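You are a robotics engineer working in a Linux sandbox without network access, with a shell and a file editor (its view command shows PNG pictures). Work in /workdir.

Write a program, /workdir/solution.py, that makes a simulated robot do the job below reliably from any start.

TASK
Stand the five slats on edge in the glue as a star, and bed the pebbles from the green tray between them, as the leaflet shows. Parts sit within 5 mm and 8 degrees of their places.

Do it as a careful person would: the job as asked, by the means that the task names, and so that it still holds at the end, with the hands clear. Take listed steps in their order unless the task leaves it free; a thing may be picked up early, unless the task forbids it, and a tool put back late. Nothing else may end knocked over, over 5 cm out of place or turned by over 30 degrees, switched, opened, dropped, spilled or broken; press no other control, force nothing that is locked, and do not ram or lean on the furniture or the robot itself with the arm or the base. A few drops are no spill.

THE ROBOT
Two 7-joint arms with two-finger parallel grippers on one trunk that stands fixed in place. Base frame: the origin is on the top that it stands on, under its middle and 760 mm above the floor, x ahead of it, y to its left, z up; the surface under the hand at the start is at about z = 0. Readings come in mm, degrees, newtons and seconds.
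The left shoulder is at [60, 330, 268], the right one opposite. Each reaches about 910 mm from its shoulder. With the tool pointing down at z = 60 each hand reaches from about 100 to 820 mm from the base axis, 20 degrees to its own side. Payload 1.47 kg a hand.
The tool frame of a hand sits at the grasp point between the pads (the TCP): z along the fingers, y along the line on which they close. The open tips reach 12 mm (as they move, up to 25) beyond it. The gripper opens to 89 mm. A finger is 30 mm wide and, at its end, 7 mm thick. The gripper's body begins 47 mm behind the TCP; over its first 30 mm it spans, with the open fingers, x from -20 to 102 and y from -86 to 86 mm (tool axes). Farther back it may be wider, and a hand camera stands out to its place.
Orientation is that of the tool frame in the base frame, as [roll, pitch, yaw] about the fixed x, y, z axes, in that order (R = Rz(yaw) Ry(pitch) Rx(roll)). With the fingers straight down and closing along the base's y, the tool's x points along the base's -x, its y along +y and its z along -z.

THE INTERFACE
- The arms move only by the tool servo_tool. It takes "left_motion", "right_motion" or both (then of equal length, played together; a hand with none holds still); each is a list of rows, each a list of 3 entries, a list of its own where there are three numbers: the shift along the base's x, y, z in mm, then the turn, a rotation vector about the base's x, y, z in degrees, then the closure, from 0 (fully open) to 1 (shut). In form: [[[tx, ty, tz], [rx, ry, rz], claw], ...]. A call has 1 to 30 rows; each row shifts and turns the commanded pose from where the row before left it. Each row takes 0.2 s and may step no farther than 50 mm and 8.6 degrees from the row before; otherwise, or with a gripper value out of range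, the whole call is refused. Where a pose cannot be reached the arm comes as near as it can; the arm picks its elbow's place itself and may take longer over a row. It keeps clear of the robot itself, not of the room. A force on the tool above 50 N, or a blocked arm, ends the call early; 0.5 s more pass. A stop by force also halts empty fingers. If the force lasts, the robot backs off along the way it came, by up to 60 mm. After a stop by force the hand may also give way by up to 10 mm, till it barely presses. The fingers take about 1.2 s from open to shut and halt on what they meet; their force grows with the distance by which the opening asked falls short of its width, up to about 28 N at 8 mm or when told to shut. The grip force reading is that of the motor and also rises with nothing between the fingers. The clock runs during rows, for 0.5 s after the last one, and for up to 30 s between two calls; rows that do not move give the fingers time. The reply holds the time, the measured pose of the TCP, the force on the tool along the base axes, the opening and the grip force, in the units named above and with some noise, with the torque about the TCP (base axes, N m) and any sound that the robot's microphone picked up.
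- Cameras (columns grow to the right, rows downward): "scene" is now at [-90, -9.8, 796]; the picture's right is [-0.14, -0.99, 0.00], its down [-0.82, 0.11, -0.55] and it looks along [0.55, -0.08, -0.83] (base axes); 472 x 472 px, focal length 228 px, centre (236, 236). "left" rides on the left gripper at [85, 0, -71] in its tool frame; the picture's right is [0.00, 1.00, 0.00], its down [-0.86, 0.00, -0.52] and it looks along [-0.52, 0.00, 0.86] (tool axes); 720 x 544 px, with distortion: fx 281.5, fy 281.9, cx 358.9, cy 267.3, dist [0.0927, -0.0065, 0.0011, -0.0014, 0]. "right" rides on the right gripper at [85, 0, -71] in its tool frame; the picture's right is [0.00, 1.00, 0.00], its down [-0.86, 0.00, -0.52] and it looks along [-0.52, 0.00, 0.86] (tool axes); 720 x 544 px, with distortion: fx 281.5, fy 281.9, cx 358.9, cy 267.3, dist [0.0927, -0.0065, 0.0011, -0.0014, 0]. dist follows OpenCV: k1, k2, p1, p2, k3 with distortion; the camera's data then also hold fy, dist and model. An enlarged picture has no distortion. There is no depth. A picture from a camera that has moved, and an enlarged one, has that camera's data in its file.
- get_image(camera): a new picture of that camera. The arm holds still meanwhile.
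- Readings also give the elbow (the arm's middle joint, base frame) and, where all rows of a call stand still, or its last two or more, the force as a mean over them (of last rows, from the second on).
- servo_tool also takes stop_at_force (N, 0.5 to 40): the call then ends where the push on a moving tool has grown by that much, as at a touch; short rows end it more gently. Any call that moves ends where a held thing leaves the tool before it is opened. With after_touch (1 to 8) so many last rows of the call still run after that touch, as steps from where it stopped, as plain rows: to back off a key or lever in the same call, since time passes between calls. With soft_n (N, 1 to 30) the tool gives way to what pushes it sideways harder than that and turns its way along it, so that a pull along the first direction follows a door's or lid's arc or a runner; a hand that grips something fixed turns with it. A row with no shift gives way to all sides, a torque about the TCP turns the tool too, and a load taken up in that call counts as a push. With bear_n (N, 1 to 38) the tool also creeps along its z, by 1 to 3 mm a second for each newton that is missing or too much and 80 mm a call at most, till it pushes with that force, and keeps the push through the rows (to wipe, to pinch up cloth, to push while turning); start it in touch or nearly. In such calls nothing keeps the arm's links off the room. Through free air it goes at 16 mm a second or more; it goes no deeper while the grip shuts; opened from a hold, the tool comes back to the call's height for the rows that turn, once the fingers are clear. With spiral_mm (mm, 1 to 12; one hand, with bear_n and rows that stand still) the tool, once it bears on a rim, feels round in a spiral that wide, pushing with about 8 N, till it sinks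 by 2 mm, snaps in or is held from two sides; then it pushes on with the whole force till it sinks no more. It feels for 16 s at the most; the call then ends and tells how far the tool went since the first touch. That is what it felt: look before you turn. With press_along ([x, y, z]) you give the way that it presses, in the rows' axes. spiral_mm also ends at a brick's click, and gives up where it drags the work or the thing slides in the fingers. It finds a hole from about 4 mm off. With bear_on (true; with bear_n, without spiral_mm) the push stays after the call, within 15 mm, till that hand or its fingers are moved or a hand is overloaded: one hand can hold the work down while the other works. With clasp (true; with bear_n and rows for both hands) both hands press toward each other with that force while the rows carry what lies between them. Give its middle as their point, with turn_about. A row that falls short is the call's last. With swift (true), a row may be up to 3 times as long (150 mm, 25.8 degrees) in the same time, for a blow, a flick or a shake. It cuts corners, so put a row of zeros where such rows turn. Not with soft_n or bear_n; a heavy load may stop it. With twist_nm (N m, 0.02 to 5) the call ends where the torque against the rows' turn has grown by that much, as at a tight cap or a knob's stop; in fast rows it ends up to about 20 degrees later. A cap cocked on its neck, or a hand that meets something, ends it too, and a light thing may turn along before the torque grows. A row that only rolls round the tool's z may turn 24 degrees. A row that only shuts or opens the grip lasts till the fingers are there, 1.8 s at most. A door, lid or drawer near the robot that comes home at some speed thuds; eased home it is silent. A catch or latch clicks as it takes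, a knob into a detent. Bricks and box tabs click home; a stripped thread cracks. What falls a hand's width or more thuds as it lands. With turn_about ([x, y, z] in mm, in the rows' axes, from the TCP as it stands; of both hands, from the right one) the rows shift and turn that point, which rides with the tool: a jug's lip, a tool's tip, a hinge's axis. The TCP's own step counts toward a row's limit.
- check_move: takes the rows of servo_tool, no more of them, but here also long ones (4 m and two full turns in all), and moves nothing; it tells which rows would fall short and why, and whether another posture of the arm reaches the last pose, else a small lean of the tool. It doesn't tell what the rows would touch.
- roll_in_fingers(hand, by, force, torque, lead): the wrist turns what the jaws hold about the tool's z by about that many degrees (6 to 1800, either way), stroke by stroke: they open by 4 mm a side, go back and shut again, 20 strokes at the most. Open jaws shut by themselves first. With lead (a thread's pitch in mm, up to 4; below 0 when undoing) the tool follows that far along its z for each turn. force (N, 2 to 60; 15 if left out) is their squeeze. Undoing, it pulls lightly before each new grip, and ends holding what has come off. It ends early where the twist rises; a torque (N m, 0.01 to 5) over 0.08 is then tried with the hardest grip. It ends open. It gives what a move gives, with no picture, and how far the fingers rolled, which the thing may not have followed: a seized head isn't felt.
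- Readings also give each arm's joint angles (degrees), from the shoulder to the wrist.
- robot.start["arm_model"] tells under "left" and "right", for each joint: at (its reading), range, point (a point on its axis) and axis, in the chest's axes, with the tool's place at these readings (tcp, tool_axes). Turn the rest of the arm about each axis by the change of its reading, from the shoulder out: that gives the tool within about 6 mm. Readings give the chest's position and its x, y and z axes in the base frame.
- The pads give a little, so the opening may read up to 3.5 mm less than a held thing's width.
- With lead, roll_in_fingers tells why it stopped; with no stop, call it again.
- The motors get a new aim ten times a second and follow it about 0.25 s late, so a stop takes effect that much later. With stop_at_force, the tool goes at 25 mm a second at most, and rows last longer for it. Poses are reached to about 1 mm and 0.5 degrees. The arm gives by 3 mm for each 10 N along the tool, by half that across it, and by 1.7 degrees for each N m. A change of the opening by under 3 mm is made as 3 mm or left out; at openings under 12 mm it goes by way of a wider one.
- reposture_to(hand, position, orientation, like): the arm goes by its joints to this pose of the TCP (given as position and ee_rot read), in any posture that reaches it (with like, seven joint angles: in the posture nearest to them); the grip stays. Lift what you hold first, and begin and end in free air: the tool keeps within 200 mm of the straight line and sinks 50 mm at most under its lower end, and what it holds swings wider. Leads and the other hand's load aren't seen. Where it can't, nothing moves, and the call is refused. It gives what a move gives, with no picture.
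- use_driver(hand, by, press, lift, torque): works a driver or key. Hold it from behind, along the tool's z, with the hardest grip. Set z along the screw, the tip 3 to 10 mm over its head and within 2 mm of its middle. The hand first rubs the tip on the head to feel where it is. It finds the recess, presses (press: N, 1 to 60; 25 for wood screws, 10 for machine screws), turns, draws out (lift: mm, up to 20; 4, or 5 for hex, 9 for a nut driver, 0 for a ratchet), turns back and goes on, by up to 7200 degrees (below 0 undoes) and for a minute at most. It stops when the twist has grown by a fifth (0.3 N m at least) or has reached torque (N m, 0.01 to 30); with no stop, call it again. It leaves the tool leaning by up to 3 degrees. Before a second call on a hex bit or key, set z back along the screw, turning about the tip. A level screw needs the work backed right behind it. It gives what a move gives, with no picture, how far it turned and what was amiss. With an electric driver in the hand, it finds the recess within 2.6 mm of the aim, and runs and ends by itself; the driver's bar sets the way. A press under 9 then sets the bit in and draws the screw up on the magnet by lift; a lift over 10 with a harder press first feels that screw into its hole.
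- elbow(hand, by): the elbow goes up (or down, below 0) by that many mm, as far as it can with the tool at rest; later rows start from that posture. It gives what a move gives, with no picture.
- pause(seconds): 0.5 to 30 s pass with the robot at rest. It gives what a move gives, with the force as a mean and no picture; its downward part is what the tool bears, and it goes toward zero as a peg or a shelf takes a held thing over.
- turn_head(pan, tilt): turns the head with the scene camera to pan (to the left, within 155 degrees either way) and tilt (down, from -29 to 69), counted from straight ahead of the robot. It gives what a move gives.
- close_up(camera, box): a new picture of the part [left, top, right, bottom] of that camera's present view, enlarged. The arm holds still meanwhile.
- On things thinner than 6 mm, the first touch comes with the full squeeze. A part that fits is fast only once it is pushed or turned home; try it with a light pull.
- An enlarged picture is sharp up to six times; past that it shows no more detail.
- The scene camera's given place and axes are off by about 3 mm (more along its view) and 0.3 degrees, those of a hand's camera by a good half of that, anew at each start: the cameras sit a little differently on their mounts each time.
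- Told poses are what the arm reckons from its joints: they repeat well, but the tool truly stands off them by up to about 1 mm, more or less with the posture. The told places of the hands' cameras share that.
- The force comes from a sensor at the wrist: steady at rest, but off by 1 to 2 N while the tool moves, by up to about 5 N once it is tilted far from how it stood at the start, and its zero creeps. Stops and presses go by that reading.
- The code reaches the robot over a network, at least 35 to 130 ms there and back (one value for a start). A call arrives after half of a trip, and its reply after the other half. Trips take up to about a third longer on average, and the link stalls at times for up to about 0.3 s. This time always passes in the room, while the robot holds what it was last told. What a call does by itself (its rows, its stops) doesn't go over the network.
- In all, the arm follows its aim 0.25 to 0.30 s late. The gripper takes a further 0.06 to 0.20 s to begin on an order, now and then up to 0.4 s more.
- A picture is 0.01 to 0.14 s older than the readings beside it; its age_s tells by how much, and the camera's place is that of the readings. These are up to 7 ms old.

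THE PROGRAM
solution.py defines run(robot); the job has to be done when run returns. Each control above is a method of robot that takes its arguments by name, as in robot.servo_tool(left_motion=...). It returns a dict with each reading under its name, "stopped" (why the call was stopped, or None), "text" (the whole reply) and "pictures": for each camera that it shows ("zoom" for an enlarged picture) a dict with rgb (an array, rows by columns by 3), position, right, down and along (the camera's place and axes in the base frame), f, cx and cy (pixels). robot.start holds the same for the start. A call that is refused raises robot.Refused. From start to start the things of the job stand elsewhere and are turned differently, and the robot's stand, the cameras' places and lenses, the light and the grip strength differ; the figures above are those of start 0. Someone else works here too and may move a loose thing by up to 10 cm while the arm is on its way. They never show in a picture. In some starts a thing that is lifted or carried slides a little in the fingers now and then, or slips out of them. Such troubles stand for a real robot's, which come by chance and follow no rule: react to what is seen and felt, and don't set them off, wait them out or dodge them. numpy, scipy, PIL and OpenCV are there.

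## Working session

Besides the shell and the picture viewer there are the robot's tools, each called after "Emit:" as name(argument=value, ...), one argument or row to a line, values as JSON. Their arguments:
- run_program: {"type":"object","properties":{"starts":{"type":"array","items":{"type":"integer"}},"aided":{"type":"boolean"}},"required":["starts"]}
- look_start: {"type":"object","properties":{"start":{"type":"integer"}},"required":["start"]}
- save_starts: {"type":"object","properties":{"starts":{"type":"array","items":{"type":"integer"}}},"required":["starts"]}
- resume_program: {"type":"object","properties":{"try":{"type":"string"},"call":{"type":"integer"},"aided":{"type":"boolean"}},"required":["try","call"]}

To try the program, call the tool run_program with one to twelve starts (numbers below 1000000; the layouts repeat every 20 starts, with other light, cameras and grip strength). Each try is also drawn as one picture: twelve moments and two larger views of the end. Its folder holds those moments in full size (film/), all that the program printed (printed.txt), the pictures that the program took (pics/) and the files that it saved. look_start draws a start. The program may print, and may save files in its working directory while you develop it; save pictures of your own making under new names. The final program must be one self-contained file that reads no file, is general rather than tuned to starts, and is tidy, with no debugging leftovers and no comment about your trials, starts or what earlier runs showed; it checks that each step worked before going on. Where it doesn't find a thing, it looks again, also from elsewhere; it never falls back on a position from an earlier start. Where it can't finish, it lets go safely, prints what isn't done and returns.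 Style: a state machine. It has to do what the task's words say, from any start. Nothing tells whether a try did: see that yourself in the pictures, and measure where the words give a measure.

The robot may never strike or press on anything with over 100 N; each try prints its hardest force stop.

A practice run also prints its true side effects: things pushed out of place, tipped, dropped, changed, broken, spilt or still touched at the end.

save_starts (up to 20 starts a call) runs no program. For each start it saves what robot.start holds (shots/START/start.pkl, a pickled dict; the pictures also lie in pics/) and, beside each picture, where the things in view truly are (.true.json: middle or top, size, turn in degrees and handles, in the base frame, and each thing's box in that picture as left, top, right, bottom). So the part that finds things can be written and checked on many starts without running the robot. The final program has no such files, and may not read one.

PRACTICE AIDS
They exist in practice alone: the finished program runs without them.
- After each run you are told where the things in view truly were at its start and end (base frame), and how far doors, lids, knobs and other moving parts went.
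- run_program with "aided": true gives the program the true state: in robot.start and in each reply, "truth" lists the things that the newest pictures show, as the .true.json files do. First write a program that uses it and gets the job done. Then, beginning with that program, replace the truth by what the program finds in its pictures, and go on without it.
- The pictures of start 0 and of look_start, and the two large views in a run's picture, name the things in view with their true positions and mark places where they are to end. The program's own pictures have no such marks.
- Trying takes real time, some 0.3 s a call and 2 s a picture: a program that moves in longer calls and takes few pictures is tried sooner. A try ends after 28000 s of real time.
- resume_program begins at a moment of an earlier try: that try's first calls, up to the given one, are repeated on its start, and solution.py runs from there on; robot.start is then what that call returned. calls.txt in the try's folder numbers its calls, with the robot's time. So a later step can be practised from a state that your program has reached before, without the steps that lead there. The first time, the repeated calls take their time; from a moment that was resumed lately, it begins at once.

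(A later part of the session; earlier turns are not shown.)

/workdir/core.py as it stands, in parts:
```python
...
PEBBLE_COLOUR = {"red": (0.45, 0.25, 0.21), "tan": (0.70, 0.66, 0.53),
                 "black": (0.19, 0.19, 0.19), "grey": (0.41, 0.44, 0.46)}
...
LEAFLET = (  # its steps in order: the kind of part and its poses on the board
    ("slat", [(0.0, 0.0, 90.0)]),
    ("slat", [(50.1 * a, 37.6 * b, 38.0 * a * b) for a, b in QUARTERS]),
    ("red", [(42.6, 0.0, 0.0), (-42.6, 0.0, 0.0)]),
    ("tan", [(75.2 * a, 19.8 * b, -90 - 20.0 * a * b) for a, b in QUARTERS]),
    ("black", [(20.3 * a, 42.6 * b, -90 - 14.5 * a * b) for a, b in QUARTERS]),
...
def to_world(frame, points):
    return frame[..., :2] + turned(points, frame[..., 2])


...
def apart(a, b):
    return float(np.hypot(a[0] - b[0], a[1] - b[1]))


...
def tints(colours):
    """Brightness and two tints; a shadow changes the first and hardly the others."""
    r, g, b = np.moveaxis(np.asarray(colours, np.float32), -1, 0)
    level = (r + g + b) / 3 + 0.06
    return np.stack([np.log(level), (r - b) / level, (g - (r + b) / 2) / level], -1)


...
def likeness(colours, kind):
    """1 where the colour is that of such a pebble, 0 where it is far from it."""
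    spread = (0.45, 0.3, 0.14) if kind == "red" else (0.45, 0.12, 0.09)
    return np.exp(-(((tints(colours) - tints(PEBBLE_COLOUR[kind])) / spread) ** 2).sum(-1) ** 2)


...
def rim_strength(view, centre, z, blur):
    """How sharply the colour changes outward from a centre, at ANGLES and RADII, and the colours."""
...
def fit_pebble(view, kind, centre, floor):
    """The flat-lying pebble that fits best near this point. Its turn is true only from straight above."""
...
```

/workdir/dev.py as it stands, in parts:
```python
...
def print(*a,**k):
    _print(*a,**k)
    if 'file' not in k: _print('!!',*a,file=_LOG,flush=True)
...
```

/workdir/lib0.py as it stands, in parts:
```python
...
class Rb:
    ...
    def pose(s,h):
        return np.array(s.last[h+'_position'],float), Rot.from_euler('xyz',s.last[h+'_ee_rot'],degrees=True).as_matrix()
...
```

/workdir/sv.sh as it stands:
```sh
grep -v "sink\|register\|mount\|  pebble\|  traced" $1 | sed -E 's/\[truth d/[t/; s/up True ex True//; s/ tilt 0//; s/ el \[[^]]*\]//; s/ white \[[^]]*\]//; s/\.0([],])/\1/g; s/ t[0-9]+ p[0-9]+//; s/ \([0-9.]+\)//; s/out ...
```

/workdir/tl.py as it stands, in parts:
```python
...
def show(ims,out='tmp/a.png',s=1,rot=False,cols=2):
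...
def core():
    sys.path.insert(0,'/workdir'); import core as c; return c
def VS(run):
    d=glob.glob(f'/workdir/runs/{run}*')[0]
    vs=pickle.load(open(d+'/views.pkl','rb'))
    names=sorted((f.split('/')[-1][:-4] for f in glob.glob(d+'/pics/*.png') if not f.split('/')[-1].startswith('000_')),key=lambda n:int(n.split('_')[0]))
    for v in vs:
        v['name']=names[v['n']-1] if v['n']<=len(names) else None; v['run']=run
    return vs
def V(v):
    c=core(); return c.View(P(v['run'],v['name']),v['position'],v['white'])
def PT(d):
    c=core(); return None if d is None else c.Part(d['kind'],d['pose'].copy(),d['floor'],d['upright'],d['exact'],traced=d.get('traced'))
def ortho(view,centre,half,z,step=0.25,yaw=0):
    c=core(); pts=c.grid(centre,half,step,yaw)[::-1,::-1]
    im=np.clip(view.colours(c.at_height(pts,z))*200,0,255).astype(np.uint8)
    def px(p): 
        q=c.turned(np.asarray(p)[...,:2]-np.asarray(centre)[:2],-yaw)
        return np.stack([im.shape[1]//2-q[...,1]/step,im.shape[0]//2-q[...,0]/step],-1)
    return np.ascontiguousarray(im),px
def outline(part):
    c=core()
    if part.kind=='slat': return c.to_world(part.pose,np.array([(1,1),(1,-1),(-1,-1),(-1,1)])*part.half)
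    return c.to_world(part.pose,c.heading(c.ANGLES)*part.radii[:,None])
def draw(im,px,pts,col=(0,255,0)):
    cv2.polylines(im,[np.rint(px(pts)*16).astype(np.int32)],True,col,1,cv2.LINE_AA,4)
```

```bash
cd /workdir; for s in 57 62; do echo == $s; grep -n "DROPS" runs/024_start$s/log.txt; sed -n '/FORCED/,$p' runs/024_start$s/log.txt | grep -v "register\|review\|recover" | sed -E 's/\[truth d/[t/; s/ el \[[^]]*\]//; s/ j \[[^]]*\]//; s/ t[0-9]+ p[0-9]+//' | cut -c1-170 | head -34; done
```

```text
== 57
1:DROPS {'rand': 2, 5: 0.5048500597893978, 25: 0.8377794097755182, 13: 0.38671867158109857}
   FORCED DROP row 7 of 16
129 carry (0.0) [306.4, -84.5, 75.6, 39.4, 0.0, -0.0] op 0.0 
!! CARRY: the slat part has left the fingers
140 find (4.3) slat [332.6, 54.2, 8.7] 8.0 False of 1 [t [-1.6, -0.2] z 4.0 dyaw -9 tilt 90]
140 plan (0.0) slat grasp [32.0, 0.0, 180.0] w 21.3 2.0 6.0 cost 0.0 to ASIDE shift [332.6, 54.2, 8.7] room 21.8
142 pick (0.0) [365.2, 59.3, 75.8, 188.6, 0.1, 0.3] op 33.3 [332.6, 54.2, 8.7]
!! PICK: the slat part does not show where it was
150 find (2.6) slat [330.6, 53.9, 8.8] 0.0 False of 1 [t [0.4, 0.1] z 4.0 dyaw -9 tilt 90]
150 plan (0.0) slat grasp [32.0, 0.0, 180.0] w 21.3 2.0 6.0 cost 0.0 to ASIDE shift [330.6, 53.9, 8.8] room 7.8
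      sink to 41.3 False z 40.2 off [-0.2, 0.2, -0.3] F [-0.1, 0.2, 0.2] op 33.7
      sink to 27.3 True z 32.5 off [-0.2, -0.2, 0.1] F [-0.1, 0.2, 0.4] op 33.7
155 pick (0.1) [362.1, 58.5, 32.5, 188.8, 0.3, -0.1] op 33.7 [330.6, 53.8, 8.7]
!! PICK: a finger met something beside the slat part
165 find (2.7) slat [332.5, 54.1, 8.8] 8.0 False of 1 [t [-1.5, -0.1] z 4.0 dyaw -9 tilt 90]
165 plan (0.0) slat grasp [-32.0, 0.0, 0.0] w 21.3 2.0 6.0 cost 0.0 to ASIDE shift [332.5, 54.1, 8.8] room 16.0
      sink to 49.3 False z 48.4 off [0.0, -0.1, -0.2] F [0.0, -0.1, 0.3] op 33.3
      sink to 35.3 False z 35.4 off [0.0, -0.1, 0.3] F [0.0, 0.1, 0.2] op 33.3
172 pick (0.1) [300.9, 49.3, 35.5, 9.1, 0.1, 0.1] op 0.0 [332.5, 54.1, 8.8]
!! PICK: the fingers closed to 0.0 mm on a width of 21.3 mm
182 find (2.5) slat [330.6, 53.8, 8.8] 0.0 False of 1 [t [0.4, 0.2] z 4.0 dyaw -9 tilt 90]
182 plan (0.0) slat grasp [40.0, 0.0, 180.0] w 21.3 2.0 6.0 cost 1.0 to ASIDE shift [330.6, 53.8, 8.8] room 8.8
      sink to 41.3 False z 41.2 off [-0.2, 0.6, -0.0] F [0.0, 0.0, 0.2] op 32.9
      sink to 27.3 True z 32.3 off [-0.1, -0.9, -0.0] F [0.3, 0.3, 0.8] op 32.9
187 pick (0.1) [370.1, 59.5, 32.3, 188.7, 0.0, -0.3] op 32.9 [330.6, 54.3, 8.7]
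!! PICK: a finger met something beside the slat part
197 find (2.4) slat [332.9, 54.2, 8.8] 8.0 False of 1 [t [-1.9, -0.2] z 4.0 dyaw -9 tilt 90]
197 plan (0.0) slat grasp [-24.0, 0.0, 0.0] w 21.3 2.0 6.0 cost 1.0 to ASIDE shift [332.9, 54.2, 8.8] room 22.2
      sink to 49.3 False z 49.0 off [0.9, -0.5, 0.4] F [-0.2, -0.2, 0.0] op 33.7
      sink to 35.3 False z 35.8 off [-0.8, 0.6, -0.2] F [0.3, 0.2, 0.4] op 33.7
204 pick (0.1) [308.4, 51.2, 35.8, 8.6, -0.2, 0.0] op 0.0 [332.9, 54.2, 8.8]
!! PICK: the fingers closed to 0.0 mm on a width of 21.3 mm
214 find (2.5) slat [332.6, 54.1, 8.8] 8.0 False of 1 [t [-1.6, -0.1] z 4.0 dyaw -9 tilt 90]
214 plan (0.0) slat grasp [-40.0, 0.0, 0.0] w 21.3 2.0 6.0 cost 1.0 to ASIDE shift [332.6, 54.1, 8.8] room 10.4
      sink to 49.3 False z 49.7 off [-0.1, -0.3, -0.1] F [-0.1, 0.1, 0.4] op 33.3
== 62
1:DROPS {'rand': 2, 4: 0.3150837161399591, 9: 0.06660630859909517, 22: 0.4641573535960317}
   FORCED DROP row 4 of 15
105 carry (0.0) [411.4, -83.2, 75.6, 143.3, -0.1, 0.2] op 0.0 
!! CARRY: the slat part has left the fingers
       STRAY slat [52.9, 40.1, 37.8] True True 0.84 [t [0.3, 0.1] z 19.0 dyaw -0 tilt 0]
       slat [50.1, 37.6, 38.0] err [2.8, 2.5, -0.2] 3.7 up True ex True [t [0.3, 0.1] z 19.0 dyaw -0 tilt 0]
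108 find (0.0) slat [409.7, -5.1, 39.3] 8.3 True of 1 [t [0.3, 0.1] z 19.0 dyaw -0 tilt 0]
108 plan (0.2) slat grasp [0.0, 0.0, 0.0] w 8.0 10.0 6.0 cost 0.1 to [50.1, 37.6, 38.0] shift [2.4, 1.1] room 28.5
      sink to 57.6 False z 57.6 off [0.1, -0.5, 0.1] F [0.1, -0.3, 0.5] op 20.8
      sink to 43.6 False z 43.7 off [-0.3, -0.1, -0.4] F [0.0, 0.1, 0.4] op 20.8
116 pick (0.1) [409.3, -4.7, 76.2, 39.0, 0.2, -0.3] op 8.0 [409.7, -5.0, 39.3]
119 carry (0.1) [409.5, -7.0, 75.6, 39.4, -0.1, 0.1] op 8.0 
      sink to 46.6 False z 47.3 off [-0.9, 0.0, 0.2] F [0.1, -0.2, 0.2] op 8.0
      sink to 40.6 True z 43.8 off [0.4, -0.3, 0.2] F [0.1, -0.3, 1.1] op 8.0
124 set_down (0.0) [409.6, -6.5, 75.8, 39.7, 0.1, -0.2] op 12.0 
       slat [50.1, 37.6, 38.0] err [3.0, 1.2, 0.1] 3.2 up True ex True [t [0.0, 0.8] z 19.0 dyaw 0 tilt 0]
132 find (4.9) slat [372.2, 66.5, 28.1] 0.0 False of 2 [t [0.8, 0.5] z 8.0 dyaw 1 tilt 115]
132 plan (0.0) slat grasp [32.0, 0.0, 180.0] w 21.3 2.0 6.0 cost 0.0 to ASIDE shift [372.2, 66.5, 28.1] room 28.2
134 pick (0.0) [400.9, 82.4, 75.9, 208.2, 0.0, 0.2] op 33.5 [372.2, 66.5, 28.1]
!! PICK: the slat part does not show where it was
141 find (2.7) slat [372.3, 66.9, 28.4] 0.0 False of 2 [t [0.7, 0.1] z 8.0 dyaw 1 tilt 115]
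141 plan (0.0) slat grasp [32.0, 0.0, 180.0] w 21.3 2.0 6.0 cost 0.0 to ASIDE shift [372.3, 66.9, 28.4] room 28.8
      sink to 41.3 False z 41.4 off [0.4, 0.3, -0.0] F [0.1, -0.1, 0.5] op 33.2
      sink to 27.3 True z 32.8 off [0.1, -0.7, -0.0] F [0.3, -0.1, 1.0] op 33.5
146 pick (0.0) [400.6, 81.5, 32.8, 208.4, 0.0, -0.2] op 33.5 [372.3, 66.9, 28.4]
!! PICK: a finger met something beside the slat part
156 find (3.0) slat [372.6, 66.5, 28.8] 0.0 False of 2 [t [0.4, 0.5] z 8.0 dyaw 0 tilt 115]
156 plan (0.0) slat grasp [24.0, 0.0, 180.0] w 21.3 2.0 6.0 cost 1.0 to ASIDE shift [372.6, 66.5, 28.8] room 24.4
      sink to 41.3 False z 42.0 off [0.4, -0.1, -0.2] F [-0.3, -0.2, 0.0] op 32.8
      sink to 27.3 True z 32.9 off [0.4, -0.0, -0.3] F [0.3, -0.5, 1.0] op 32.8
161 pick (0.0) [394.0, 78.0, 32.9, 208.5, 0.0, 0.1] op 32.8 [372.6, 66.5, 28.8]
!! PICK: a finger met something beside the slat part
171 find (3.1) slat [372.5, 66.7, 28.3] 0.0 False of 2 [t [0.5, 0.3] z 8.0 dyaw 1 tilt 115]
171 plan (0.0) slat grasp [40.0, 0.0, 180.0] w 21.3 2.0 6.0 cost 1.0 to ASIDE shift [372.5, 66.7, 28.3] room 32.0
      sink to 41.3 False z 41.2 off [0.3, -0.5, 0.1] F [0.1, -0.5, 0.6] op 33.2
```

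```bash
cd /workdir && cat > t_v.py <<'EOF'
from tl import *
c=core()
ims=[]
for run,pt in (('024_start57',(331,54)),('024_start62',(377,61)),('024_start53',(370,64))):
    vs=VS(run)
    cand=[v for v in vs if v['state']=='find' and v['side']=='left' and c.apart(v['position'],pt)<130 and v['position'][2]>240]
    for v in (cand[len(cand)//2],cand[-1]):
        print(run,v['name'],v['position'].round())
        ims.append(ortho(V(v),pt,(90,90),8,0.4)[0])
show(ims,cols=3)
EOF
python t_v.py
```

```text
024_start57 392_zoom [333.  58. 251.]
024_start57 669_zoom [333.  57. 251.]
024_start62 432_zoom [378.  61. 250.]
024_start62 642_zoom [378.  64. 250.]
024_start53 241_zoom [360.  66. 252.]
024_start53 273_zoom [365.  67. 251.]
```

View /workdir/tmp/a.png

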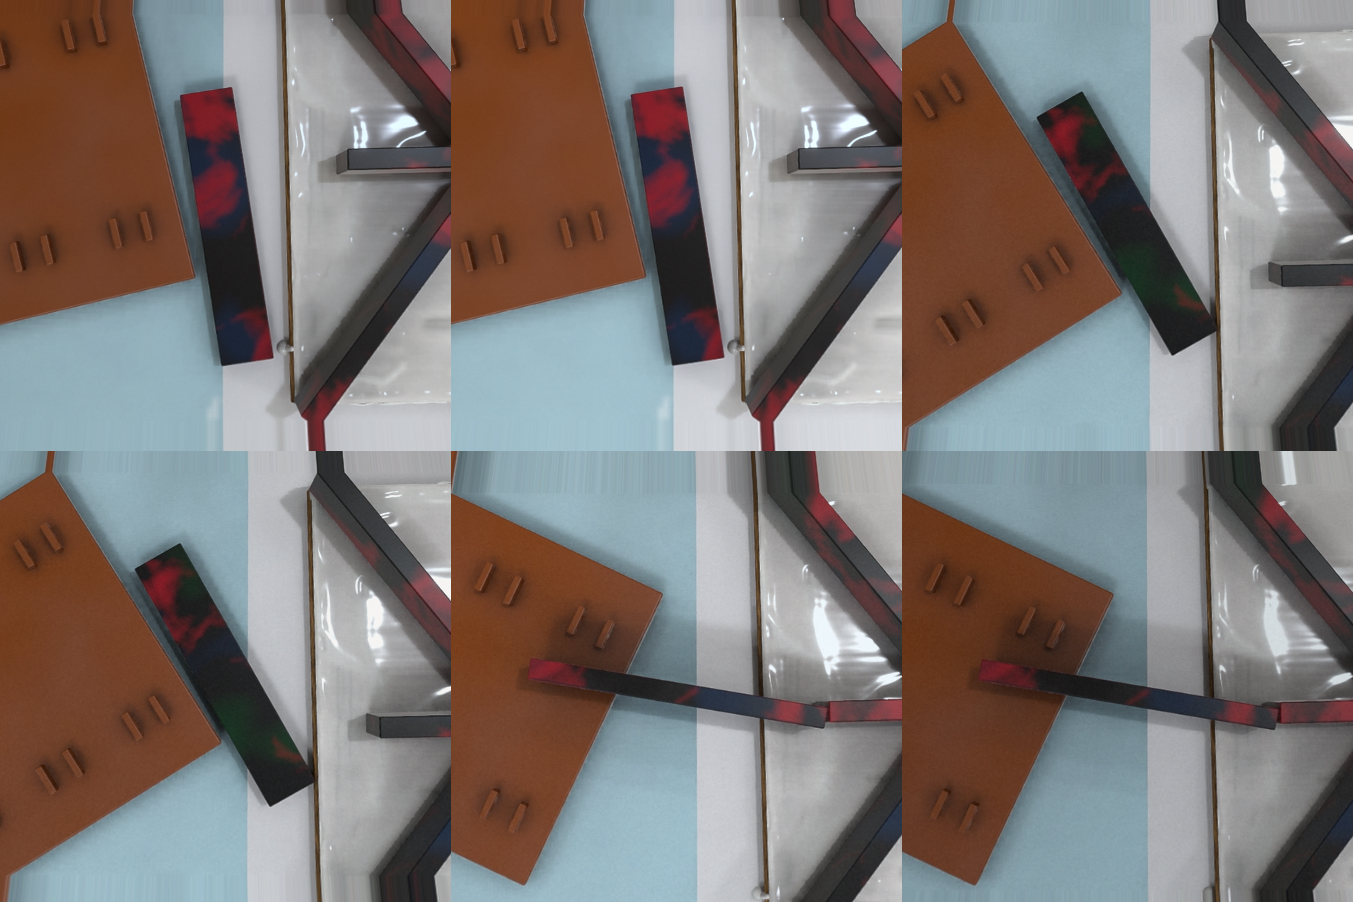

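```bash
cd /workdir && f(){ sh sv.sh runs/024_start$1/log.txt | sed -E 's/ j \[[^]]*\]//' | cut -c1-165; }; echo == 53; f 53 | sed -n '/FORCED/,$p' | grep -v "^[0-9]* review\|recover" | head -32; echo == 24;  f 24 | grep -v "^[0-9]* review\|recover\|carry\|set_down" | sed -n '/tan part has left/,$p' | head -40
```

```text
== 53
   FORCED DROP row 10 of 16
102 carry [410.1, -81.9, 75.4, 143.9, -0.1, 0] op 0.0 
!! CARRY: the slat part has left the fingers
       STRAY slat [66.5, 0.7, 160.1] True True 0.79 [t [3.1, -0.8] z 28.0 dyaw -2 tilt 20]
105 find slat [423.9, -42.2, 161.9] 8.3 True of 1 [t [3.1, -0.8] z 28.0 dyaw -2 tilt 20]
105 plan slat grasp [0, 0, 180] w 8.0 10.0 6.0 cost 0.1 to [50.1, -37.6, -38] shift [2.4, -1.1] room 28.5
113 pick [419.8, -43, 76.3, -15.1, 0.3, 0.1] op 8.0 [419.6, -43.2, 164.7]
116 carry [411.8, -82.1, 76.6, 143.9, -0.2, -0.1] op 8.0 
117 set_down [411.1, -82.6, 72.4, 143.8, -0.1, 0.1] op 8.0 
!! SET_DOWN: the slat part came to rest 29 mm above the glue
120 carry [229.6, -49, 76.4, 91.7, -0.1, -0.1] op 8.0 
124 set_down [229.1, -48.9, 75.5, 91.6, -0.2, -0.1] op 12.0 
132 find slat [229, -45, 92.3] 0.0 True of 2 [t [0, -1] z 11.0 dyaw -0]
132 plan slat grasp [-8, 0, 0] w 8.0 10.0 6.0 cost 0.7 to [50.1, -37.6, -38] shift [1.8, -1.1] room 34.3
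140 pick [230, -52.2, 75.7, 92, 0.2, 0.3] op 8.0 [229.5, -44.5, 92.3]
143 carry [416.4, -86.8, 76.1, 143.7, 0, -0.3] op 8.0 
148 set_down [416.7, -87.5, 76, 143.7, 0.2, 0.1] op 12.0 
       slat [50.1, -37.6, -38] err [2.8, -1.3, 0.2] 3.1  [t [-0.5, -0.4] z 19.0 dyaw 0]
160 find slat [422.1, 259.7, 154.6] 8.0 True of 1 [t [-0.1, -0.7] z 19.0 dyaw -1]
160 plan slat grasp [0, 0, 0] w 8.0 10.0 6.0 cost 0.0 to [-50.1, -37.6, 38] shift [-1.8, -1.1] room 28.2
168 pick [422.4, 259.7, 75.6, 154.5, -0.2, -0.4] op 8.0 [422.2, 259.1, 154.7]
   STOP stopped in row 11 (left hand): the held thing left the tool; the commanded pose is now the measured one
169 carry [351.5, 45.8, 76.4, 83.7, -0.4, 0] op 0.0 
!! CARRY: the left arm did not get there: stopped in row 11 (left hand): the held thing left the tool; the commanded pose is now the measured one
175 find slat [367.4, 95.2, 100.1] 8.0 True of 1 [t [0.6, -1.2] z 19.0 dyaw -0]
175 plan slat grasp [0, 0, 0] w 8.0 10.0 6.0 cost 0.0 to [-50.1, -37.6, 38] shift [-1.8, -1.1] room 28.3
183 pick [367.8, 95.1, 74.9, 100.4, 0, -0.2] op 8.0 [368, 95, 100.3]
   FORCED DROP row 2 of 10
184 carry [307.3, -85.5, 76.3, 39.5, -0.2, 0.1] op 0.0 
!! CARRY: the slat part has left the fingers
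216 find
!! FIND: no slat part is to be found
== 24
!! CARRY: the tan part has left the fingers
408 find tan [492.9, -216.4, 48] 4.0 True of 9 [t [1.1, -0.6] z 15.0 dyaw 2 tilt 89]
408 plan tan grasp [0.3, -0, 270] w 29.3 4.5 4.0 cost 0.0 to TIP shift [466.2, -361.3, -180] room 18.6
413 pick [493.3, -215.7, 44, 318.2, 0.2, 0.4] op 37.5 [492.9, -216.4, 48]
!! PICK: a finger met something beside the tan part
424 find tan [509, -401.8, -10.6] 4.0 True of 10 [t [-0, -0.2] z 12.0 dyaw -0]
424 plan tan grasp [-0.4, -0.1, 280] w 28.5 4.5 1.8 cost 5.0 to ASIDE shift [466.2, -359.8, -10.6] room 29.7
432 pick [508.4, -401.8, 75.7, 269.4, 0.1, 0] op 27.6 [509, -401.8, -10.6]
446 find tan [492.9, -216.2, 48] 4.0 True of 10 [t [1.1, -0.8] z 15.0 dyaw 2 tilt 89]
446 plan tan grasp [-0, 0, 5] w 17.8 4.5 4.0 cost 2.2 to ASIDE shift [434.2, -337.3, 48] room 1.5
454 pick [492.7, -216.7, 76.3, 53, -0.2, -0.1] op 16.8 [492.9, -216.2, 48]
468 find tan [434.3, -337.8, 48] 4.0 True of 10 [t [-0.3, -1.2] z 15.0 dyaw 3 tilt 89]
468 plan tan grasp [-1, -3.9, 260] w 29.2 4.5 1.8 cost 3.7 to TIP shift [434.2, -337.3, -170] room 0.5
476 pick [436.5, -341, 76.4, 307.7, 0.1, 0.1] op 27.9 [434.3, -337.8, 48]
484 tip_over [434.2, -321.4, 76.4, 90, 0.2, 0.2] op 31.2 
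491 find tan [431.8, -327.7, 176] 4.0 True of 10 [t [0.2, -0.3] z 13.0 dyaw -15 tilt 146]
491 plan tan grasp [-0, 0, 260] w 28.8 4.5 4.0 cost 0.0 to TIP shift [434.2, -337.3, -170] room -2.0
499 pick [431.2, -328.3, 75.9, 76.2, -0.1, -0] op 27.9 [431.8, -327.7, 176]
507 tip_over [434.9, -321.9, 75.9, 89.8, -0.1, -0.1] op 31.5 
513 find tan [434, -355.7, 4] 4.0 True of 10 [t [-0, -0.3] z 12.0 dyaw -179 tilt 177]
513 plan tan grasp [-3.9, -1, 190] w 23.9 4.5 4.0 cost 0.1 to ASIDE shift [434.2, -337.3, 4] room 2.0
521 pick [430.1, -357, 75.6, 194.2, -0.3, 0] op 22.8 [434, -355.7, 4]
534 find tan [434.1, -336.3, 4] 4.0 True of 10 [t [-0.1, -0.7] z 12.0 dyaw -179 tilt 177]
534 plan tan grasp [0.5, 4, 85] w 28.4 4.5 1.8 cost 2.5 to TIP shift [434.2, -337.3, 5] room 0.8
542 pick [434.4, -332, 75.9, 89.2, 0.2, 0.5] op 27.9 [434.1, -336.3, 4]
550 tip_over [434.2, -321.5, 76.1, 89.8, 0, 0.4] op 31.5 
557 find tan [433, -349.9, 6] 4.0 True of 10 [t [-0, -1.1] z 12.0 dyaw -179 tilt 177]
557 plan tan grasp [-3.9, -0.8, 185] w 23.9 4.5 4.0 cost 0.1 to ASIDE shift [434.2, -337.3, 6] room 1.3
565 pick [429.1, -351.2, 76, 191, 0, -0.1] op 23.1 [433, -349.9, 6]
578 find tan [433.7, -337.8, 6] 4.0 True of 10 [t [0.3, -1.2] z 12.0 dyaw -179 tilt 177]
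578 plan tan grasp [0.9, 3.9, 80] w 28.3 4.5 1.8 cost 5.9 to TIP shift [434.2, -337.3, 10] room 0.5
580 pick [434.3, -333.8, 75.7, 86.1, 0.1, 0.2] op 31.5 [433.7, -337.8, 6]
!! PICK: the tan part does not show where it was
588 find tan [433.8, -337.4, 6] 4.0 True of 10 [t [0.2, -1.6] z 12.0 dyaw -179 tilt 177]
588 plan tan grasp [0.9, 3.9, 80] w 28.3 4.5 1.8 cost 5.3 to TIP shift [434.2, -337.3, 10] room 0.7
596 pick [434.3, -333.5, 76.3, 86, 0.1, 0.1] op 27.6 [433.8, -337.4, 6]
604 tip_over [433.9, -322.3, 75.4, 90, 0.2, -0.3] op 31.2 
611 find tan [432.1, -351.9, 2] 4.0 True of 10 [t [0.9, -1.1] z 12.0 dyaw 179 tilt 177]
611 plan tan grasp [-3.9, -0.7, 190] w 24.0 4.5 4.0 cost 0.2 to ASIDE shift [434.2, -337.3, 2] room 1.4
619 pick [428.3, -353.4, 76.6, 192.2, 0.1, -0.2] op 23.1 [432.1, -351.9, 2]
```

```bash
cd /workdir && f(){ sh sv.sh runs/024_start$1/log.txt | sed -E 's/ j \[[^]]*\]//' | cut -c1-165; }; echo == 50; grep -B3 -A3 "STAND_UP" runs/024_start50/log.txt | cut -c1-220;  f 50 | grep -v "recover\|carry\|set_down" | sed -n '/grey part has left/,$p' | head -24; echo; echo == 53;  f 53 | grep -v "recover\|carry\|set_down" | sed -n '/black part has left/,$p' | head -24
```

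```text
== 50
      sink to 35.3 False z 35.2 off [-0.1, -0.0, -0.1] F [-0.1, 0.7, -0.3] op 33.5
149 t259 p38 pick (0.0) [369.1, 191.4, 76.2, 172.8, 0.0, 0.0] op 22.2 j [73.0, -13.0, -51.0, 154.0, -18.0, 35.0, 30.0] el [89.0, 373.0, 561.0] [337.7, 195.2, 172.7]
161 t287 p38 stand_up (0.0) [317.5, -17.6, 219.6, 360.0, -0.1, 45.0] op 8.2 j [-66.0, 94.0, 106.0, 153.0, -76.0, 56.0, -92.0] el [227.0, -577.0, 262.0] 
!! STAND_UP: it found no way there; nothing moved
161 t287 p38 recover (0.1) [317.5, -17.6, 219.6, 360.0, -0.1, 45.0] op 8.2 j [-66.0, 94.0, 106.0, 153.0, -76.0, 56.0, -92.0] el [227.0, -577.0, 262.0] 
164 t298 p38 carry (0.0) [229.6, -82.1, 76.3, 91.1, 0.1, 0.1] op 8.2 j [-82.0, 22.0, 133.0, 161.0, -26.0, 38.0, 164.0] el [109.0, -400.0, 553.0] 
      sink to 38.3 False z 38.1 off [0.8, 0.1, 0.1] F [0.0, -0.2, 0.1] op 8.2
!! CARRY: the grey part has left the fingers
591 review board [358.96, -44.46, 1.73] n 15
598 find grey [506.8, -302.5, 15.1] 4.0 True of 2 [t [0.2, -0.5] z 12.0 dyaw 1]
598 plan grey grasp [-7.7, -9.2, 410] w 21.8 4.5 4.0 cost 1.5 to [45.5, 60.8, -144.5] shift [-0, 0] room 1.4
606 pick [501.7, -313.2, 75.5, 65.1, 0.2, -0.5] op 21.4 [506.8, -302.5, 15.1]
!! SET_DOWN: the grey part came to rest 15 mm above the glue
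620 review board [358.83, -44.71, 1.65] n 15
625 find grey [396, -350.6, -6.3] 4.0 True of 2 [t [0, 0.6] z 12.0 dyaw 1]
625 plan grey grasp [7, -9.8, 305] w 22.9 4.5 4.0 cost 1.1 to [45.5, -60.8, -35.5] shift [0, 0] room 0.9
633 pick [402.1, -361, 76.3, 298.7, 0.1, 0.1] op 22.2 [396, -350.6, -6.3]
647 review board [358.99, -44.48, 1.68] n 15
652 find grey [433.8, -301.6, 16.5] 4.0 True of 1 [t [3.2, 176.6] z 11.0 dyaw 0 tilt 109]
652 plan grey grasp [-6.4, 7.7, 130] w 22.8 4.5 4.0 cost 1.0 to [-45.5, 60.8, -35.5] shift [0.6, 0.9] room 1.4
660 pick [425.5, -296.2, 76.1, 146.6, -0.1, -0.3] op 21.8 [433.8, -301.6, 16.5]
674 review board [359.51, -44.53, 1.44] n 16
       grey [-45.5, 60.8, -35.5] err [0.8, 0.3, -1.1] 0.8  [t [-0.3, -1.4] z 16.0 dyaw 1]
681 find grey [436.8, -125.5, 162] 0.0 True of 1 [t [0.2, 0.5] z 11.0 dyaw -146 tilt 108]
681 plan grey grasp [-3.7, 9.3, 110] w 22.5 4.5 4.0 cost 0.6 to ASIDE shift [434.2, -361.2, 162] room 39.8
689 pick [437.1, -135.5, 75.8, 271.7, 0.1, 0.1] op 21.8 [436.8, -125.5, 162]
701 review board [359.59, -45.01, 1.44] n 16
706 find grey [426.1, -317.8, 5.4] 4.0 True of 1 [t [-0.1, -0.2] z 12.0 dyaw 2]
706 plan grey grasp [7.8, -9.1, 310] w 22.8 4.5 4.0 cost 1.0 to [45.5, -60.8, -35.5] shift [0, 0] room 1.1
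714 pick [435.5, -325.9, 75.8, 315.3, 0.1, 0.1] op 22.2 [426.1, -317.8, 5.4]
!! SET_DOWN: the grey part came to rest 15 mm above the glue

== 53
!! CARRY: the black part has left the fingers
575 review board [357.31, -45.18, 1.54] n 12
582 find black [397, -403.4, -14.5] 4.0 True of 5 [t [-1, 0.4] z 12.0 dyaw -1]
582 plan black grasp [-0.4, 0, 270] w 26.2 4.5 4.0 cost 6.3 to ASIDE shift [458.2, -361.8, -14.5] room 24.0
590 pick [396.5, -403.3, 76.1, 255.5, 0.2, 0.1] op 26.0 [397, -403.4, -14.5]
599 review board [357.37, -45.29, 1.54] n 12
603 find black [457.5, -361.7, -14] 4.0 True of 5 [t [-0.5, 0.7] z 12.0 dyaw -0]
603 plan black grasp [-14.9, 1.8, 175] w 20.9 4.5 4.0 cost 4.9 to [20.3, 42.6, -104.5] shift [1.9, 1] room 0.6
611 pick [443.6, -357, 76.5, 161.2, -0.1, 0] op 20.0 [457.5, -361.7, -14]
623 review board [357.41, -45.44, 1.54] n 13
       black [20.3, 42.6, -104.5] err [1.4, 1.8, 0.4] 2.3  [t [1.1, 0.5] z 16.0 dyaw -0]
632 find black [316.7, -186.8, -144.5] 0.0 False of 5 [t [0.3, 0.8] z 8.0 dyaw 1 tilt 177]
632 plan black grasp [-14.9, -1.8, 365] w 20.9 4.5 4.0 cost 8.0 to [-20.3, 42.6, -75.5] shift [-2.6, 1.6] room -0.0
   STOP stopped in row 4 (right hand): the held thing left the tool; the commanded pose is now the measured one
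641 pick [328, -177.1, 54.5, 220.6, 0.2, -0.1] op 0.0 [316.7, -186.8, -144.5]
!! PICK: the right arm was stopped as it rose: stopped in row 4 (right hand): the held thing left the tool; the commanded pose is now the measured one
646 review board [357.39, -45.47, 1.57] n 13
650 find black [318.4, -191.7, -165] 0.0 False of 5 [t [0.6, 0.7] z 8.0 dyaw 1 tilt 177]
650 plan black grasp [-14.4, -4.3, 375] w 21.3 4.5 4.0 cost 8.0 to [-20.3, 42.6, -75.5] shift [1.6, 2.6] room -0.2
659 pick [330.8, -184.1, 76.1, 210.4, -0.1, 0.1] op 20.4 [318.4, -191.7, -165]
!! SET_DOWN: the black part came to rest 16 mm above the glue
672 review board [357.98, -46.08, 1.2] n 13
679 find black [458.6, -361.8, -164.8] 4.0 False of 5 [t [0.4, 0.8] z 12.0 dyaw 1 tilt 177]
679 plan black grasp [-15, -0.4, 180] w 20.8 4.5 4.0 cost 8.7 to [-20.3, 42.6, -75.5] shift [-3.1, 0.1] room -0.2
```

```bash
cd /workdir && for d in runs/01[0-9]_* runs/02*; do [ -f $d/log.txt ] || continue; n=$(grep -c " pick (" $d/log.txt); a=$(grep -c "STOP.*left the tool" $d/log.txt); b=$(grep -c "has left the fingers" $d/log.txt); f=$(grep -c "FORCED" $d/log.txt); t=$(grep -c "turned in the fingers" $d/log.txt); echo -n "${d#runs/}:p$n"; [ $a -gt 0 ] && echo -n ",NAT$a"; [ $b -ne $f ] && echo -n ",left$b/f$f"; [ $t -gt 0 ] && echo -n ",turned$t"; echo -n "  "; done; echo; grep -B6 "STOP.*left the tool" runs/024_start45/log.txt runs/024_start24/log.txt | cut -c1-200
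```

```text
010_start2:p29  011_start2:p21  013_start3:p15  013_start4:p5  013_start5:p11  014_start3:p4,NAT1  014_start4:p8  014_start5:p6  015_start4:p18  015_start5:p23  015_start7:p25  016_start3:p4  017_start0:p31  017_start1:p26  017_start10:p28  017_start2:p24  017_start3:p3  017_start4:p26  017_start6:p4  017_start9:p26  018_start10:p34  018_start3:p22  018_start6:p28  018_start8:p27  019_start3:p12  020_start12:p23  020_start14:p23  020_start15:p25  020_start16:p23  020_start17:p24  020_start18:p23  020_start20:p23  020_start21:p23  022_start24:p31  022_start29:p50,NAT1  022_start31:p29  022_start33:p38  022_start36:p34,left2/f3  022_start39:p35,NAT1,left2/f3  023_start24:p56  023_start29:p38  023_start36:p42  023_start42:p33,NAT2  023_start45:p65  023_start47:p37  024_start24:p67,NAT1,turned1  024_start45:p29,NAT1  024_start50:p32  024_start53:p37,NAT2  024_start57:p35  024_start62:p36  
runs/024_start45/log.txt-      pebble tan ([446.5, -362.5, -12.0], True, True, 0.94) [truth d [-0.5, 0.5] z 12.0 dyaw -0 tilt 0]
runs/024_start45/log.txt-402 t738 p94 find (1.2) tan [446.5, -362.5, -12.0] 4.0 True of 9 [truth d [-0.5, 0.5] z 12.0 dyaw -0 tilt 0]
runs/024_start45/log.txt-402 t738 p94 plan (0.5) tan grasp [-6.1, -10.3, 240.0] w 28.0 4.5 4.0 cost 2.1 to [-75.2, 19.8, -70.0] shift [-1.1, 0.0] room 1.3
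runs/024_start45/log.txt-      pebble tan ([445.5, -363.2, 139.4], False, False, 0.16) [truth d [0.5, 1.2] z 12.0 dyaw -151 tilt 0]
runs/024_start45/log.txt-      sink to 47.8 False z 47.5 off [-0.1, -0.5, -0.0] F [-0.4, -0.2, 0.1] op 35.5
runs/024_start45/log.txt-      sink to 33.8 False z 34.0 off [-0.2, 0.1, -0.0] F [-0.5, -0.2, 0.1] op 35.5
runs/024_start45/log.txt:   STOP stopped in row 4 (right hand): the held thing left the tool; the commanded pose is now the measured one
--
runs/024_start24/log.txt-       slat [-50.1, 37.6, -38.0] err [-0.7, 1.8, -0.1] 2.0 up True ex True [truth d [-0.7, -1.1] z 19.0 dyaw 0 tilt 0]
runs/024_start24/log.txt-132 t230 p34 find (2.4) slat [317.2, 227.3, 7.1] 8.0 True of 2 [truth d [-0.2, -1.3] z 19.0 dyaw -0 tilt 0]
runs/024_start24/log.txt-132 t230 p34 plan (0.2) slat grasp [0.0, 0.0, 180.0] w 8.0 10.0 6.0 cost 0.1 to [50.1, -37.6, -38.0] shift [1.8, -1.1] room 27.8
runs/024_start24/log.txt-      sink to 57.3 False z 58.0 off [-0.0, -0.1, -0.4] F [0.0, -0.2, 0.1] op 20.1
runs/024_start24/log.txt-      sink to 43.3 False z 43.2 off [-0.1, 0.4, 0.2] F [-0.1, 0.0, 0.2] op 20.1
runs/024_start24/log.txt-140 t242 p35 pick (0.1) [318.5, 227.3, 76.5, 187.1, -0.1, -0.0] op 8.1 j [53.0, -25.0, -36.0, 165.0, -24.0, 38.0, 46.0] el [33.0, 416.0, 552.0] [318.0, 227.0, 7.0]
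runs/024_start24/log.txt:   STOP stopped in row 8 (left hand): the held thing left the tool; the commanded pose is now the measured one
```

```bash
cd /workdir && grep "pebble tan\|traced tan" runs/024_start24/log.txt | sed -n '12,22p' | cut -c1-150; cat > t_v.py <<'EOF'
from tl import *
c=core()
ims=[]
vs=VS('024_start50')
cand=[v for v in vs if v['state']=='review' and v['position'][2]>290 and v['call']>590]
for v in (cand[0],cand[-1]):
    im,px=ortho(V(v),v['ctx']['board'],(115,115),14,0.5)
    for p in v['ctx']['on_board']: draw(im,px,outline(PT(p)))
    ims.append(im)
vs=VS('024_start24')
cand=[v for v in vs if v['state']=='find' and v['position'][2]<230 and v['call']>510]
v=cand[0]; vv=V(v); p=c.fit_pebble(vv,'tan',np.array([434,-355.7]),4.0); im,px=ortho(vv,p.pose,(20,20),12.5,0.09); draw(im,px,outline(p)); print(p); ims.append(im)
show(ims,cols=3)
EOF
python t_v.py; sh sv.sh runs/024_start50/log.txt | sed -n '/^714 pick/,$p' | grep -v "recover\|carry\|set_down" | sed -E 's/ j \[[^]]*\]//' | head -20
```

```text
      pebble tan ([490.9, -215.2, -142.7], False, False, 0.09) [truth d [3.1, -1.8] z 15.0 dyaw -167 tilt 89]
      traced tan [492.6, -215.8, 46.0] fit 0.43 r 9.5 14.7 [truth d [1.4, -1.2] z 15.0 dyaw 4 tilt 89]
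      pebble tan ([509.0, -401.8, -10.6], True, True, 0.93) [truth d [-0.0, -0.2] z 12.0 dyaw -0 tilt 0]
      pebble tan ([507.8, -402.5, 141.3], False, False, 0.3) [truth d [1.2, 0.5] z 12.0 dyaw -152 tilt 0]
      pebble tan ([490.7, -215.1, -142.5], False, False, 0.08) [truth d [3.3, -1.9] z 15.0 dyaw -168 tilt 89]
      traced tan [492.9, -216.2, 48.0] fit 0.81 r 8.4 14.7 [truth d [1.1, -0.8] z 15.0 dyaw 2 tilt 89]
      traced tan [492.5, -217.2, 50.0] fit 0.74 r 8.5 17.0 [truth d [1.5, 0.2] z 15.0 dyaw 0 tilt 89]
      pebble tan ([432.0, -337.1, -141.8], False, False, 0.09) [truth d [2.0, -1.9] z 15.0 dyaw -167 tilt 89]
      traced tan [434.3, -337.8, 48.0] fit 0.80 r 8.4 14.9 [truth d [-0.3, -1.2] z 15.0 dyaw 3 tilt 89]
      traced tan [434.3, -338.2, 44.0] fit 0.92 r 11.5 14.9 [truth d [-0.3, -0.8] z 15.0 dyaw 7 tilt 89]
      pebble tan ([431.3, -327.1, 157.1], False, False, 0.42) [truth d [0.7, -0.9] z 13.0 dyaw 4 tilt 146]
Part(kind='tan', pose=array([ 433.73702773, -356.24008903, -176.41342569]), floor=4.0, upright=np.False_, exact=np.False_, fit=np.float32(0.9357519), traced=None)
714 pick [435.5, -325.9, 75.8, 315.3, 0.1, 0.1] op 22.2 [426.1, -317.8, 5.4]
!! SET_DOWN: the grey part came to rest 15 mm above the glue
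731 review board [359.04, -43.71, 1.61] n 16
735 find grey [434.2, -361.6, 5] 4.0 True of 1 [t [-0.2, -0.4] z 12.0 dyaw 1]
735 plan grey grasp [6.1, -12.6, 295] w 23.0 4.5 4.0 cost 1.9 to [45.5, -60.8, -35.5] shift [0.5, -1] room 1.2
743 pick [441.4, -373.7, 76.3, 299.8, 0.1, 0.1] op 22.2 [434.2, -361.6, 5]
!! SET_DOWN: the grey part came to rest 15 mm above the glue
759 review board [359.08, -42.43, 1.9] n 16
763 find grey [434.9, -362.1, 4.9] 4.0 True of 1 [t [0.1, 0.1] z 12.0 dyaw 1]
763 plan grey grasp [7.7, 9.2, 50] w 21.8 4.5 4.0 cost 0.9 to [-45.5, -60.8, -144.5] shift [-0, 0] room 1.7
771 pick [442.4, -351.6, 76, 54.7, -0.3, -0.3] op 21.4 [434.9, -362.1, 4.9]
788 review board [359.18, -42.12, 1.96] n 16
805 find
!! FIND: no grey part is to be found
812 review board [359.33, -42.23, 1.92] n 16
829 find
!! FIND: no grey part is to be found
836 review board [359.04, -42.12, 1.92] n 16
851 find
!! FIND: no grey part is to be found
```

View /workdir/tmp/a.png

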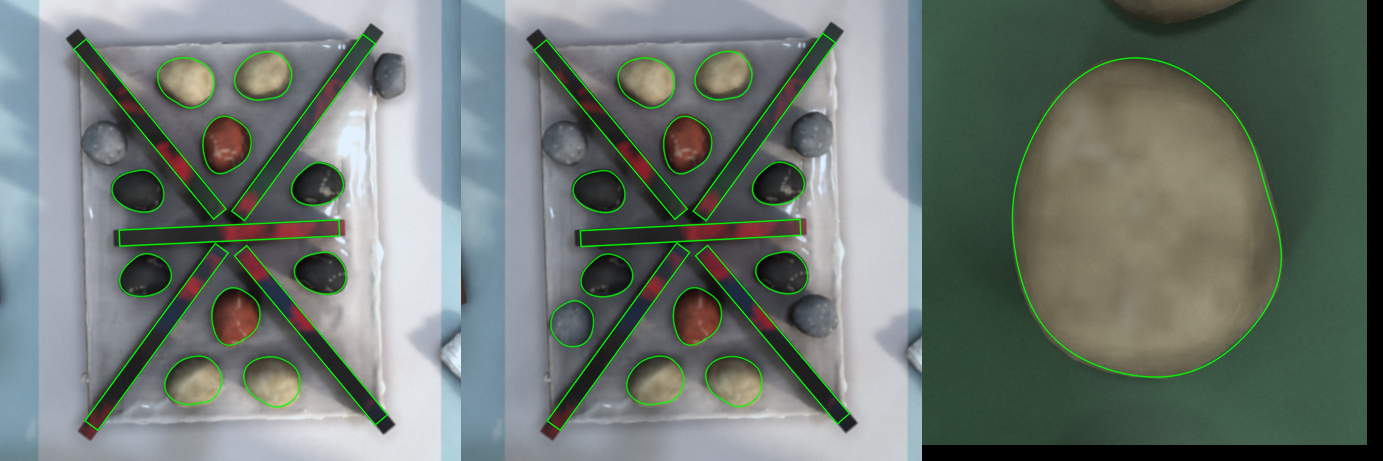

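```bash
cd /workdir && cat > t_grey.py <<'EOF'
from tl import *
c=core()
vs=VS('024_start50')
cand=[v for v in vs if v['state']=='review' and v['position'][2]>290 and v['call']>560]
ims=[]
for v in (cand[0],cand[-1]):
    vv=V(v); b=v['ctx']['board']
    for q in c.LEAFLET[-1][1]:
        pt=c.to_world(b,q[:2]); p=c.fit_pebble(vv,'grey',pt,c.GLUE_Z)
        st,col=c.rim_strength(vv,p.pose[:2],c.GLUE_Z+7.5,0.1)
        m=np.median(col[:,(c.RADII>4)&(c.RADII<9)],(0,1))
        print(v['name'],q[:2],p.pose.round(1),'fit %.2f'%p.fit,m.round(2),(c.tints(m)-c.tints(c.PEBBLE_COLOUR['grey'])).round(3),'like %.3f'%c.likeness(m,'grey'))
        im,px=ortho(vv,pt,(20,20),15.8,0.15); draw(im,px,outline(p)); ims.append(im)
print(v['white'])
show(ims,cols=4)
EOF
python t_grey.py; grep "grey" runs/024_start50/log.txt | head -12 | cut -c1-170
```

```text
628_zoom (45.5, 60.8) [ 4.019e+02  1.950e+01 -1.000e-01] fit 0.57 [0.49 0.52 0.54] [ 0.15   0.021 -0.014] like 0.973
628_zoom (-45.5, 60.8) [306.5  10.9  74.8] fit 0.09 [0.6  0.62 0.65] [ 0.316  0.028 -0.016] like 0.713
628_zoom (45.5, -60.8) [410.4 -98.  117.3] fit 0.00 [0.92 0.93 0.93] [ 0.687  0.09  -0.011] like 0.000
628_zoom (-45.5, -60.8) [ 320.  -104.6  100.1] fit 0.00 [0.93 0.92 0.92] [ 0.681  0.118 -0.016] like 0.000
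1047_zoom (45.5, 60.8) [ 402.6   21.9 -139.6] fit 0.61 [0.5  0.52 0.55] [ 0.167  0.014 -0.014] like 0.969
1047_zoom (-45.5, 60.8) [312.8  17.9 -47.1] fit 0.73 [0.4  0.44 0.48] [ 0.012 -0.056 -0.016] like 0.939
1047_zoom (45.5, -60.8) [ 406.6 -101.3  -35.7] fit 0.74 [0.52 0.54 0.58] [ 0.201 -0.001 -0.017] like 0.946
1047_zoom (-45.5, -60.8) [ 316.5 -103.1 -138.8] fit 0.70 [0.46 0.49 0.52] [ 0.097 -0.006 -0.009] like 0.996
[224.53125048 211.21875739 197.66015625]
      pebble grey ([371.7, -70.2, 118.5], False, False, 0.07) [truth d [10.3, -17.8] z 16.0 dyaw 168 tilt 0]
      traced grey [369.3, -67.7, 96.0] fit 0.18 r 6.8 12.8 [truth d [12.7, -20.3] z 16.0 dyaw -170 tilt 0]
      pebble grey ([451.5, -201.7, 17.8], True, True, 0.82) [truth d [0.5, -0.3] z 12.0 dyaw 1 tilt 0]
553 t1041 p126 find (1.1) grey [451.5, -201.7, 17.8] 4.0 True of 4 [truth d [0.5, -0.3] z 12.0 dyaw 1 tilt 0]
553 t1041 p126 plan (0.8) grey grasp [-7.7, -9.2, 230.0] w 21.8 4.5 4.0 cost 1.3 to [45.5, 60.8, -144.5] shift [0.0, 0.0] room 1.4
      pebble grey ([451.0, -202.6, 20.4], True, False, 0.38) [truth d [1.0, 0.6] z 12.0 dyaw -1 tilt 0]
      pebble grey ([401.9, 17.6, -139.1], True, True, 0.53) [truth d [0.1, -0.6] z 16.0 dyaw 0 tilt 0]
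      pebble grey ([402.1, 17.4, -139.2], True, True, 0.51) [truth d [-0.1, -0.4] z 16.0 dyaw 0 tilt 0]
      pebble grey ([448.6, -252.8, 15.4], True, True, 0.8) [truth d [-0.6, -0.2] z 12.0 dyaw 1 tilt 0]
580 t1094 p133 find (0.9) grey [448.6, -252.8, 15.4] 4.0 True of 3 [truth d [-0.6, -0.2] z 12.0 dyaw 1 tilt 0]
580 t1094 p133 plan (1.1) grey grasp [-7.7, -9.2, 230.0] w 21.8 4.5 4.0 cost 1.3 to [45.5, 60.8, -144.5] shift [-0.0, 0.0] room 1.4
      pebble grey ([448.1, -252.8, 64.1], False, False, 0.26) [truth d [-0.1, -0.2] z 12.0 dyaw -48 tilt 0]
```

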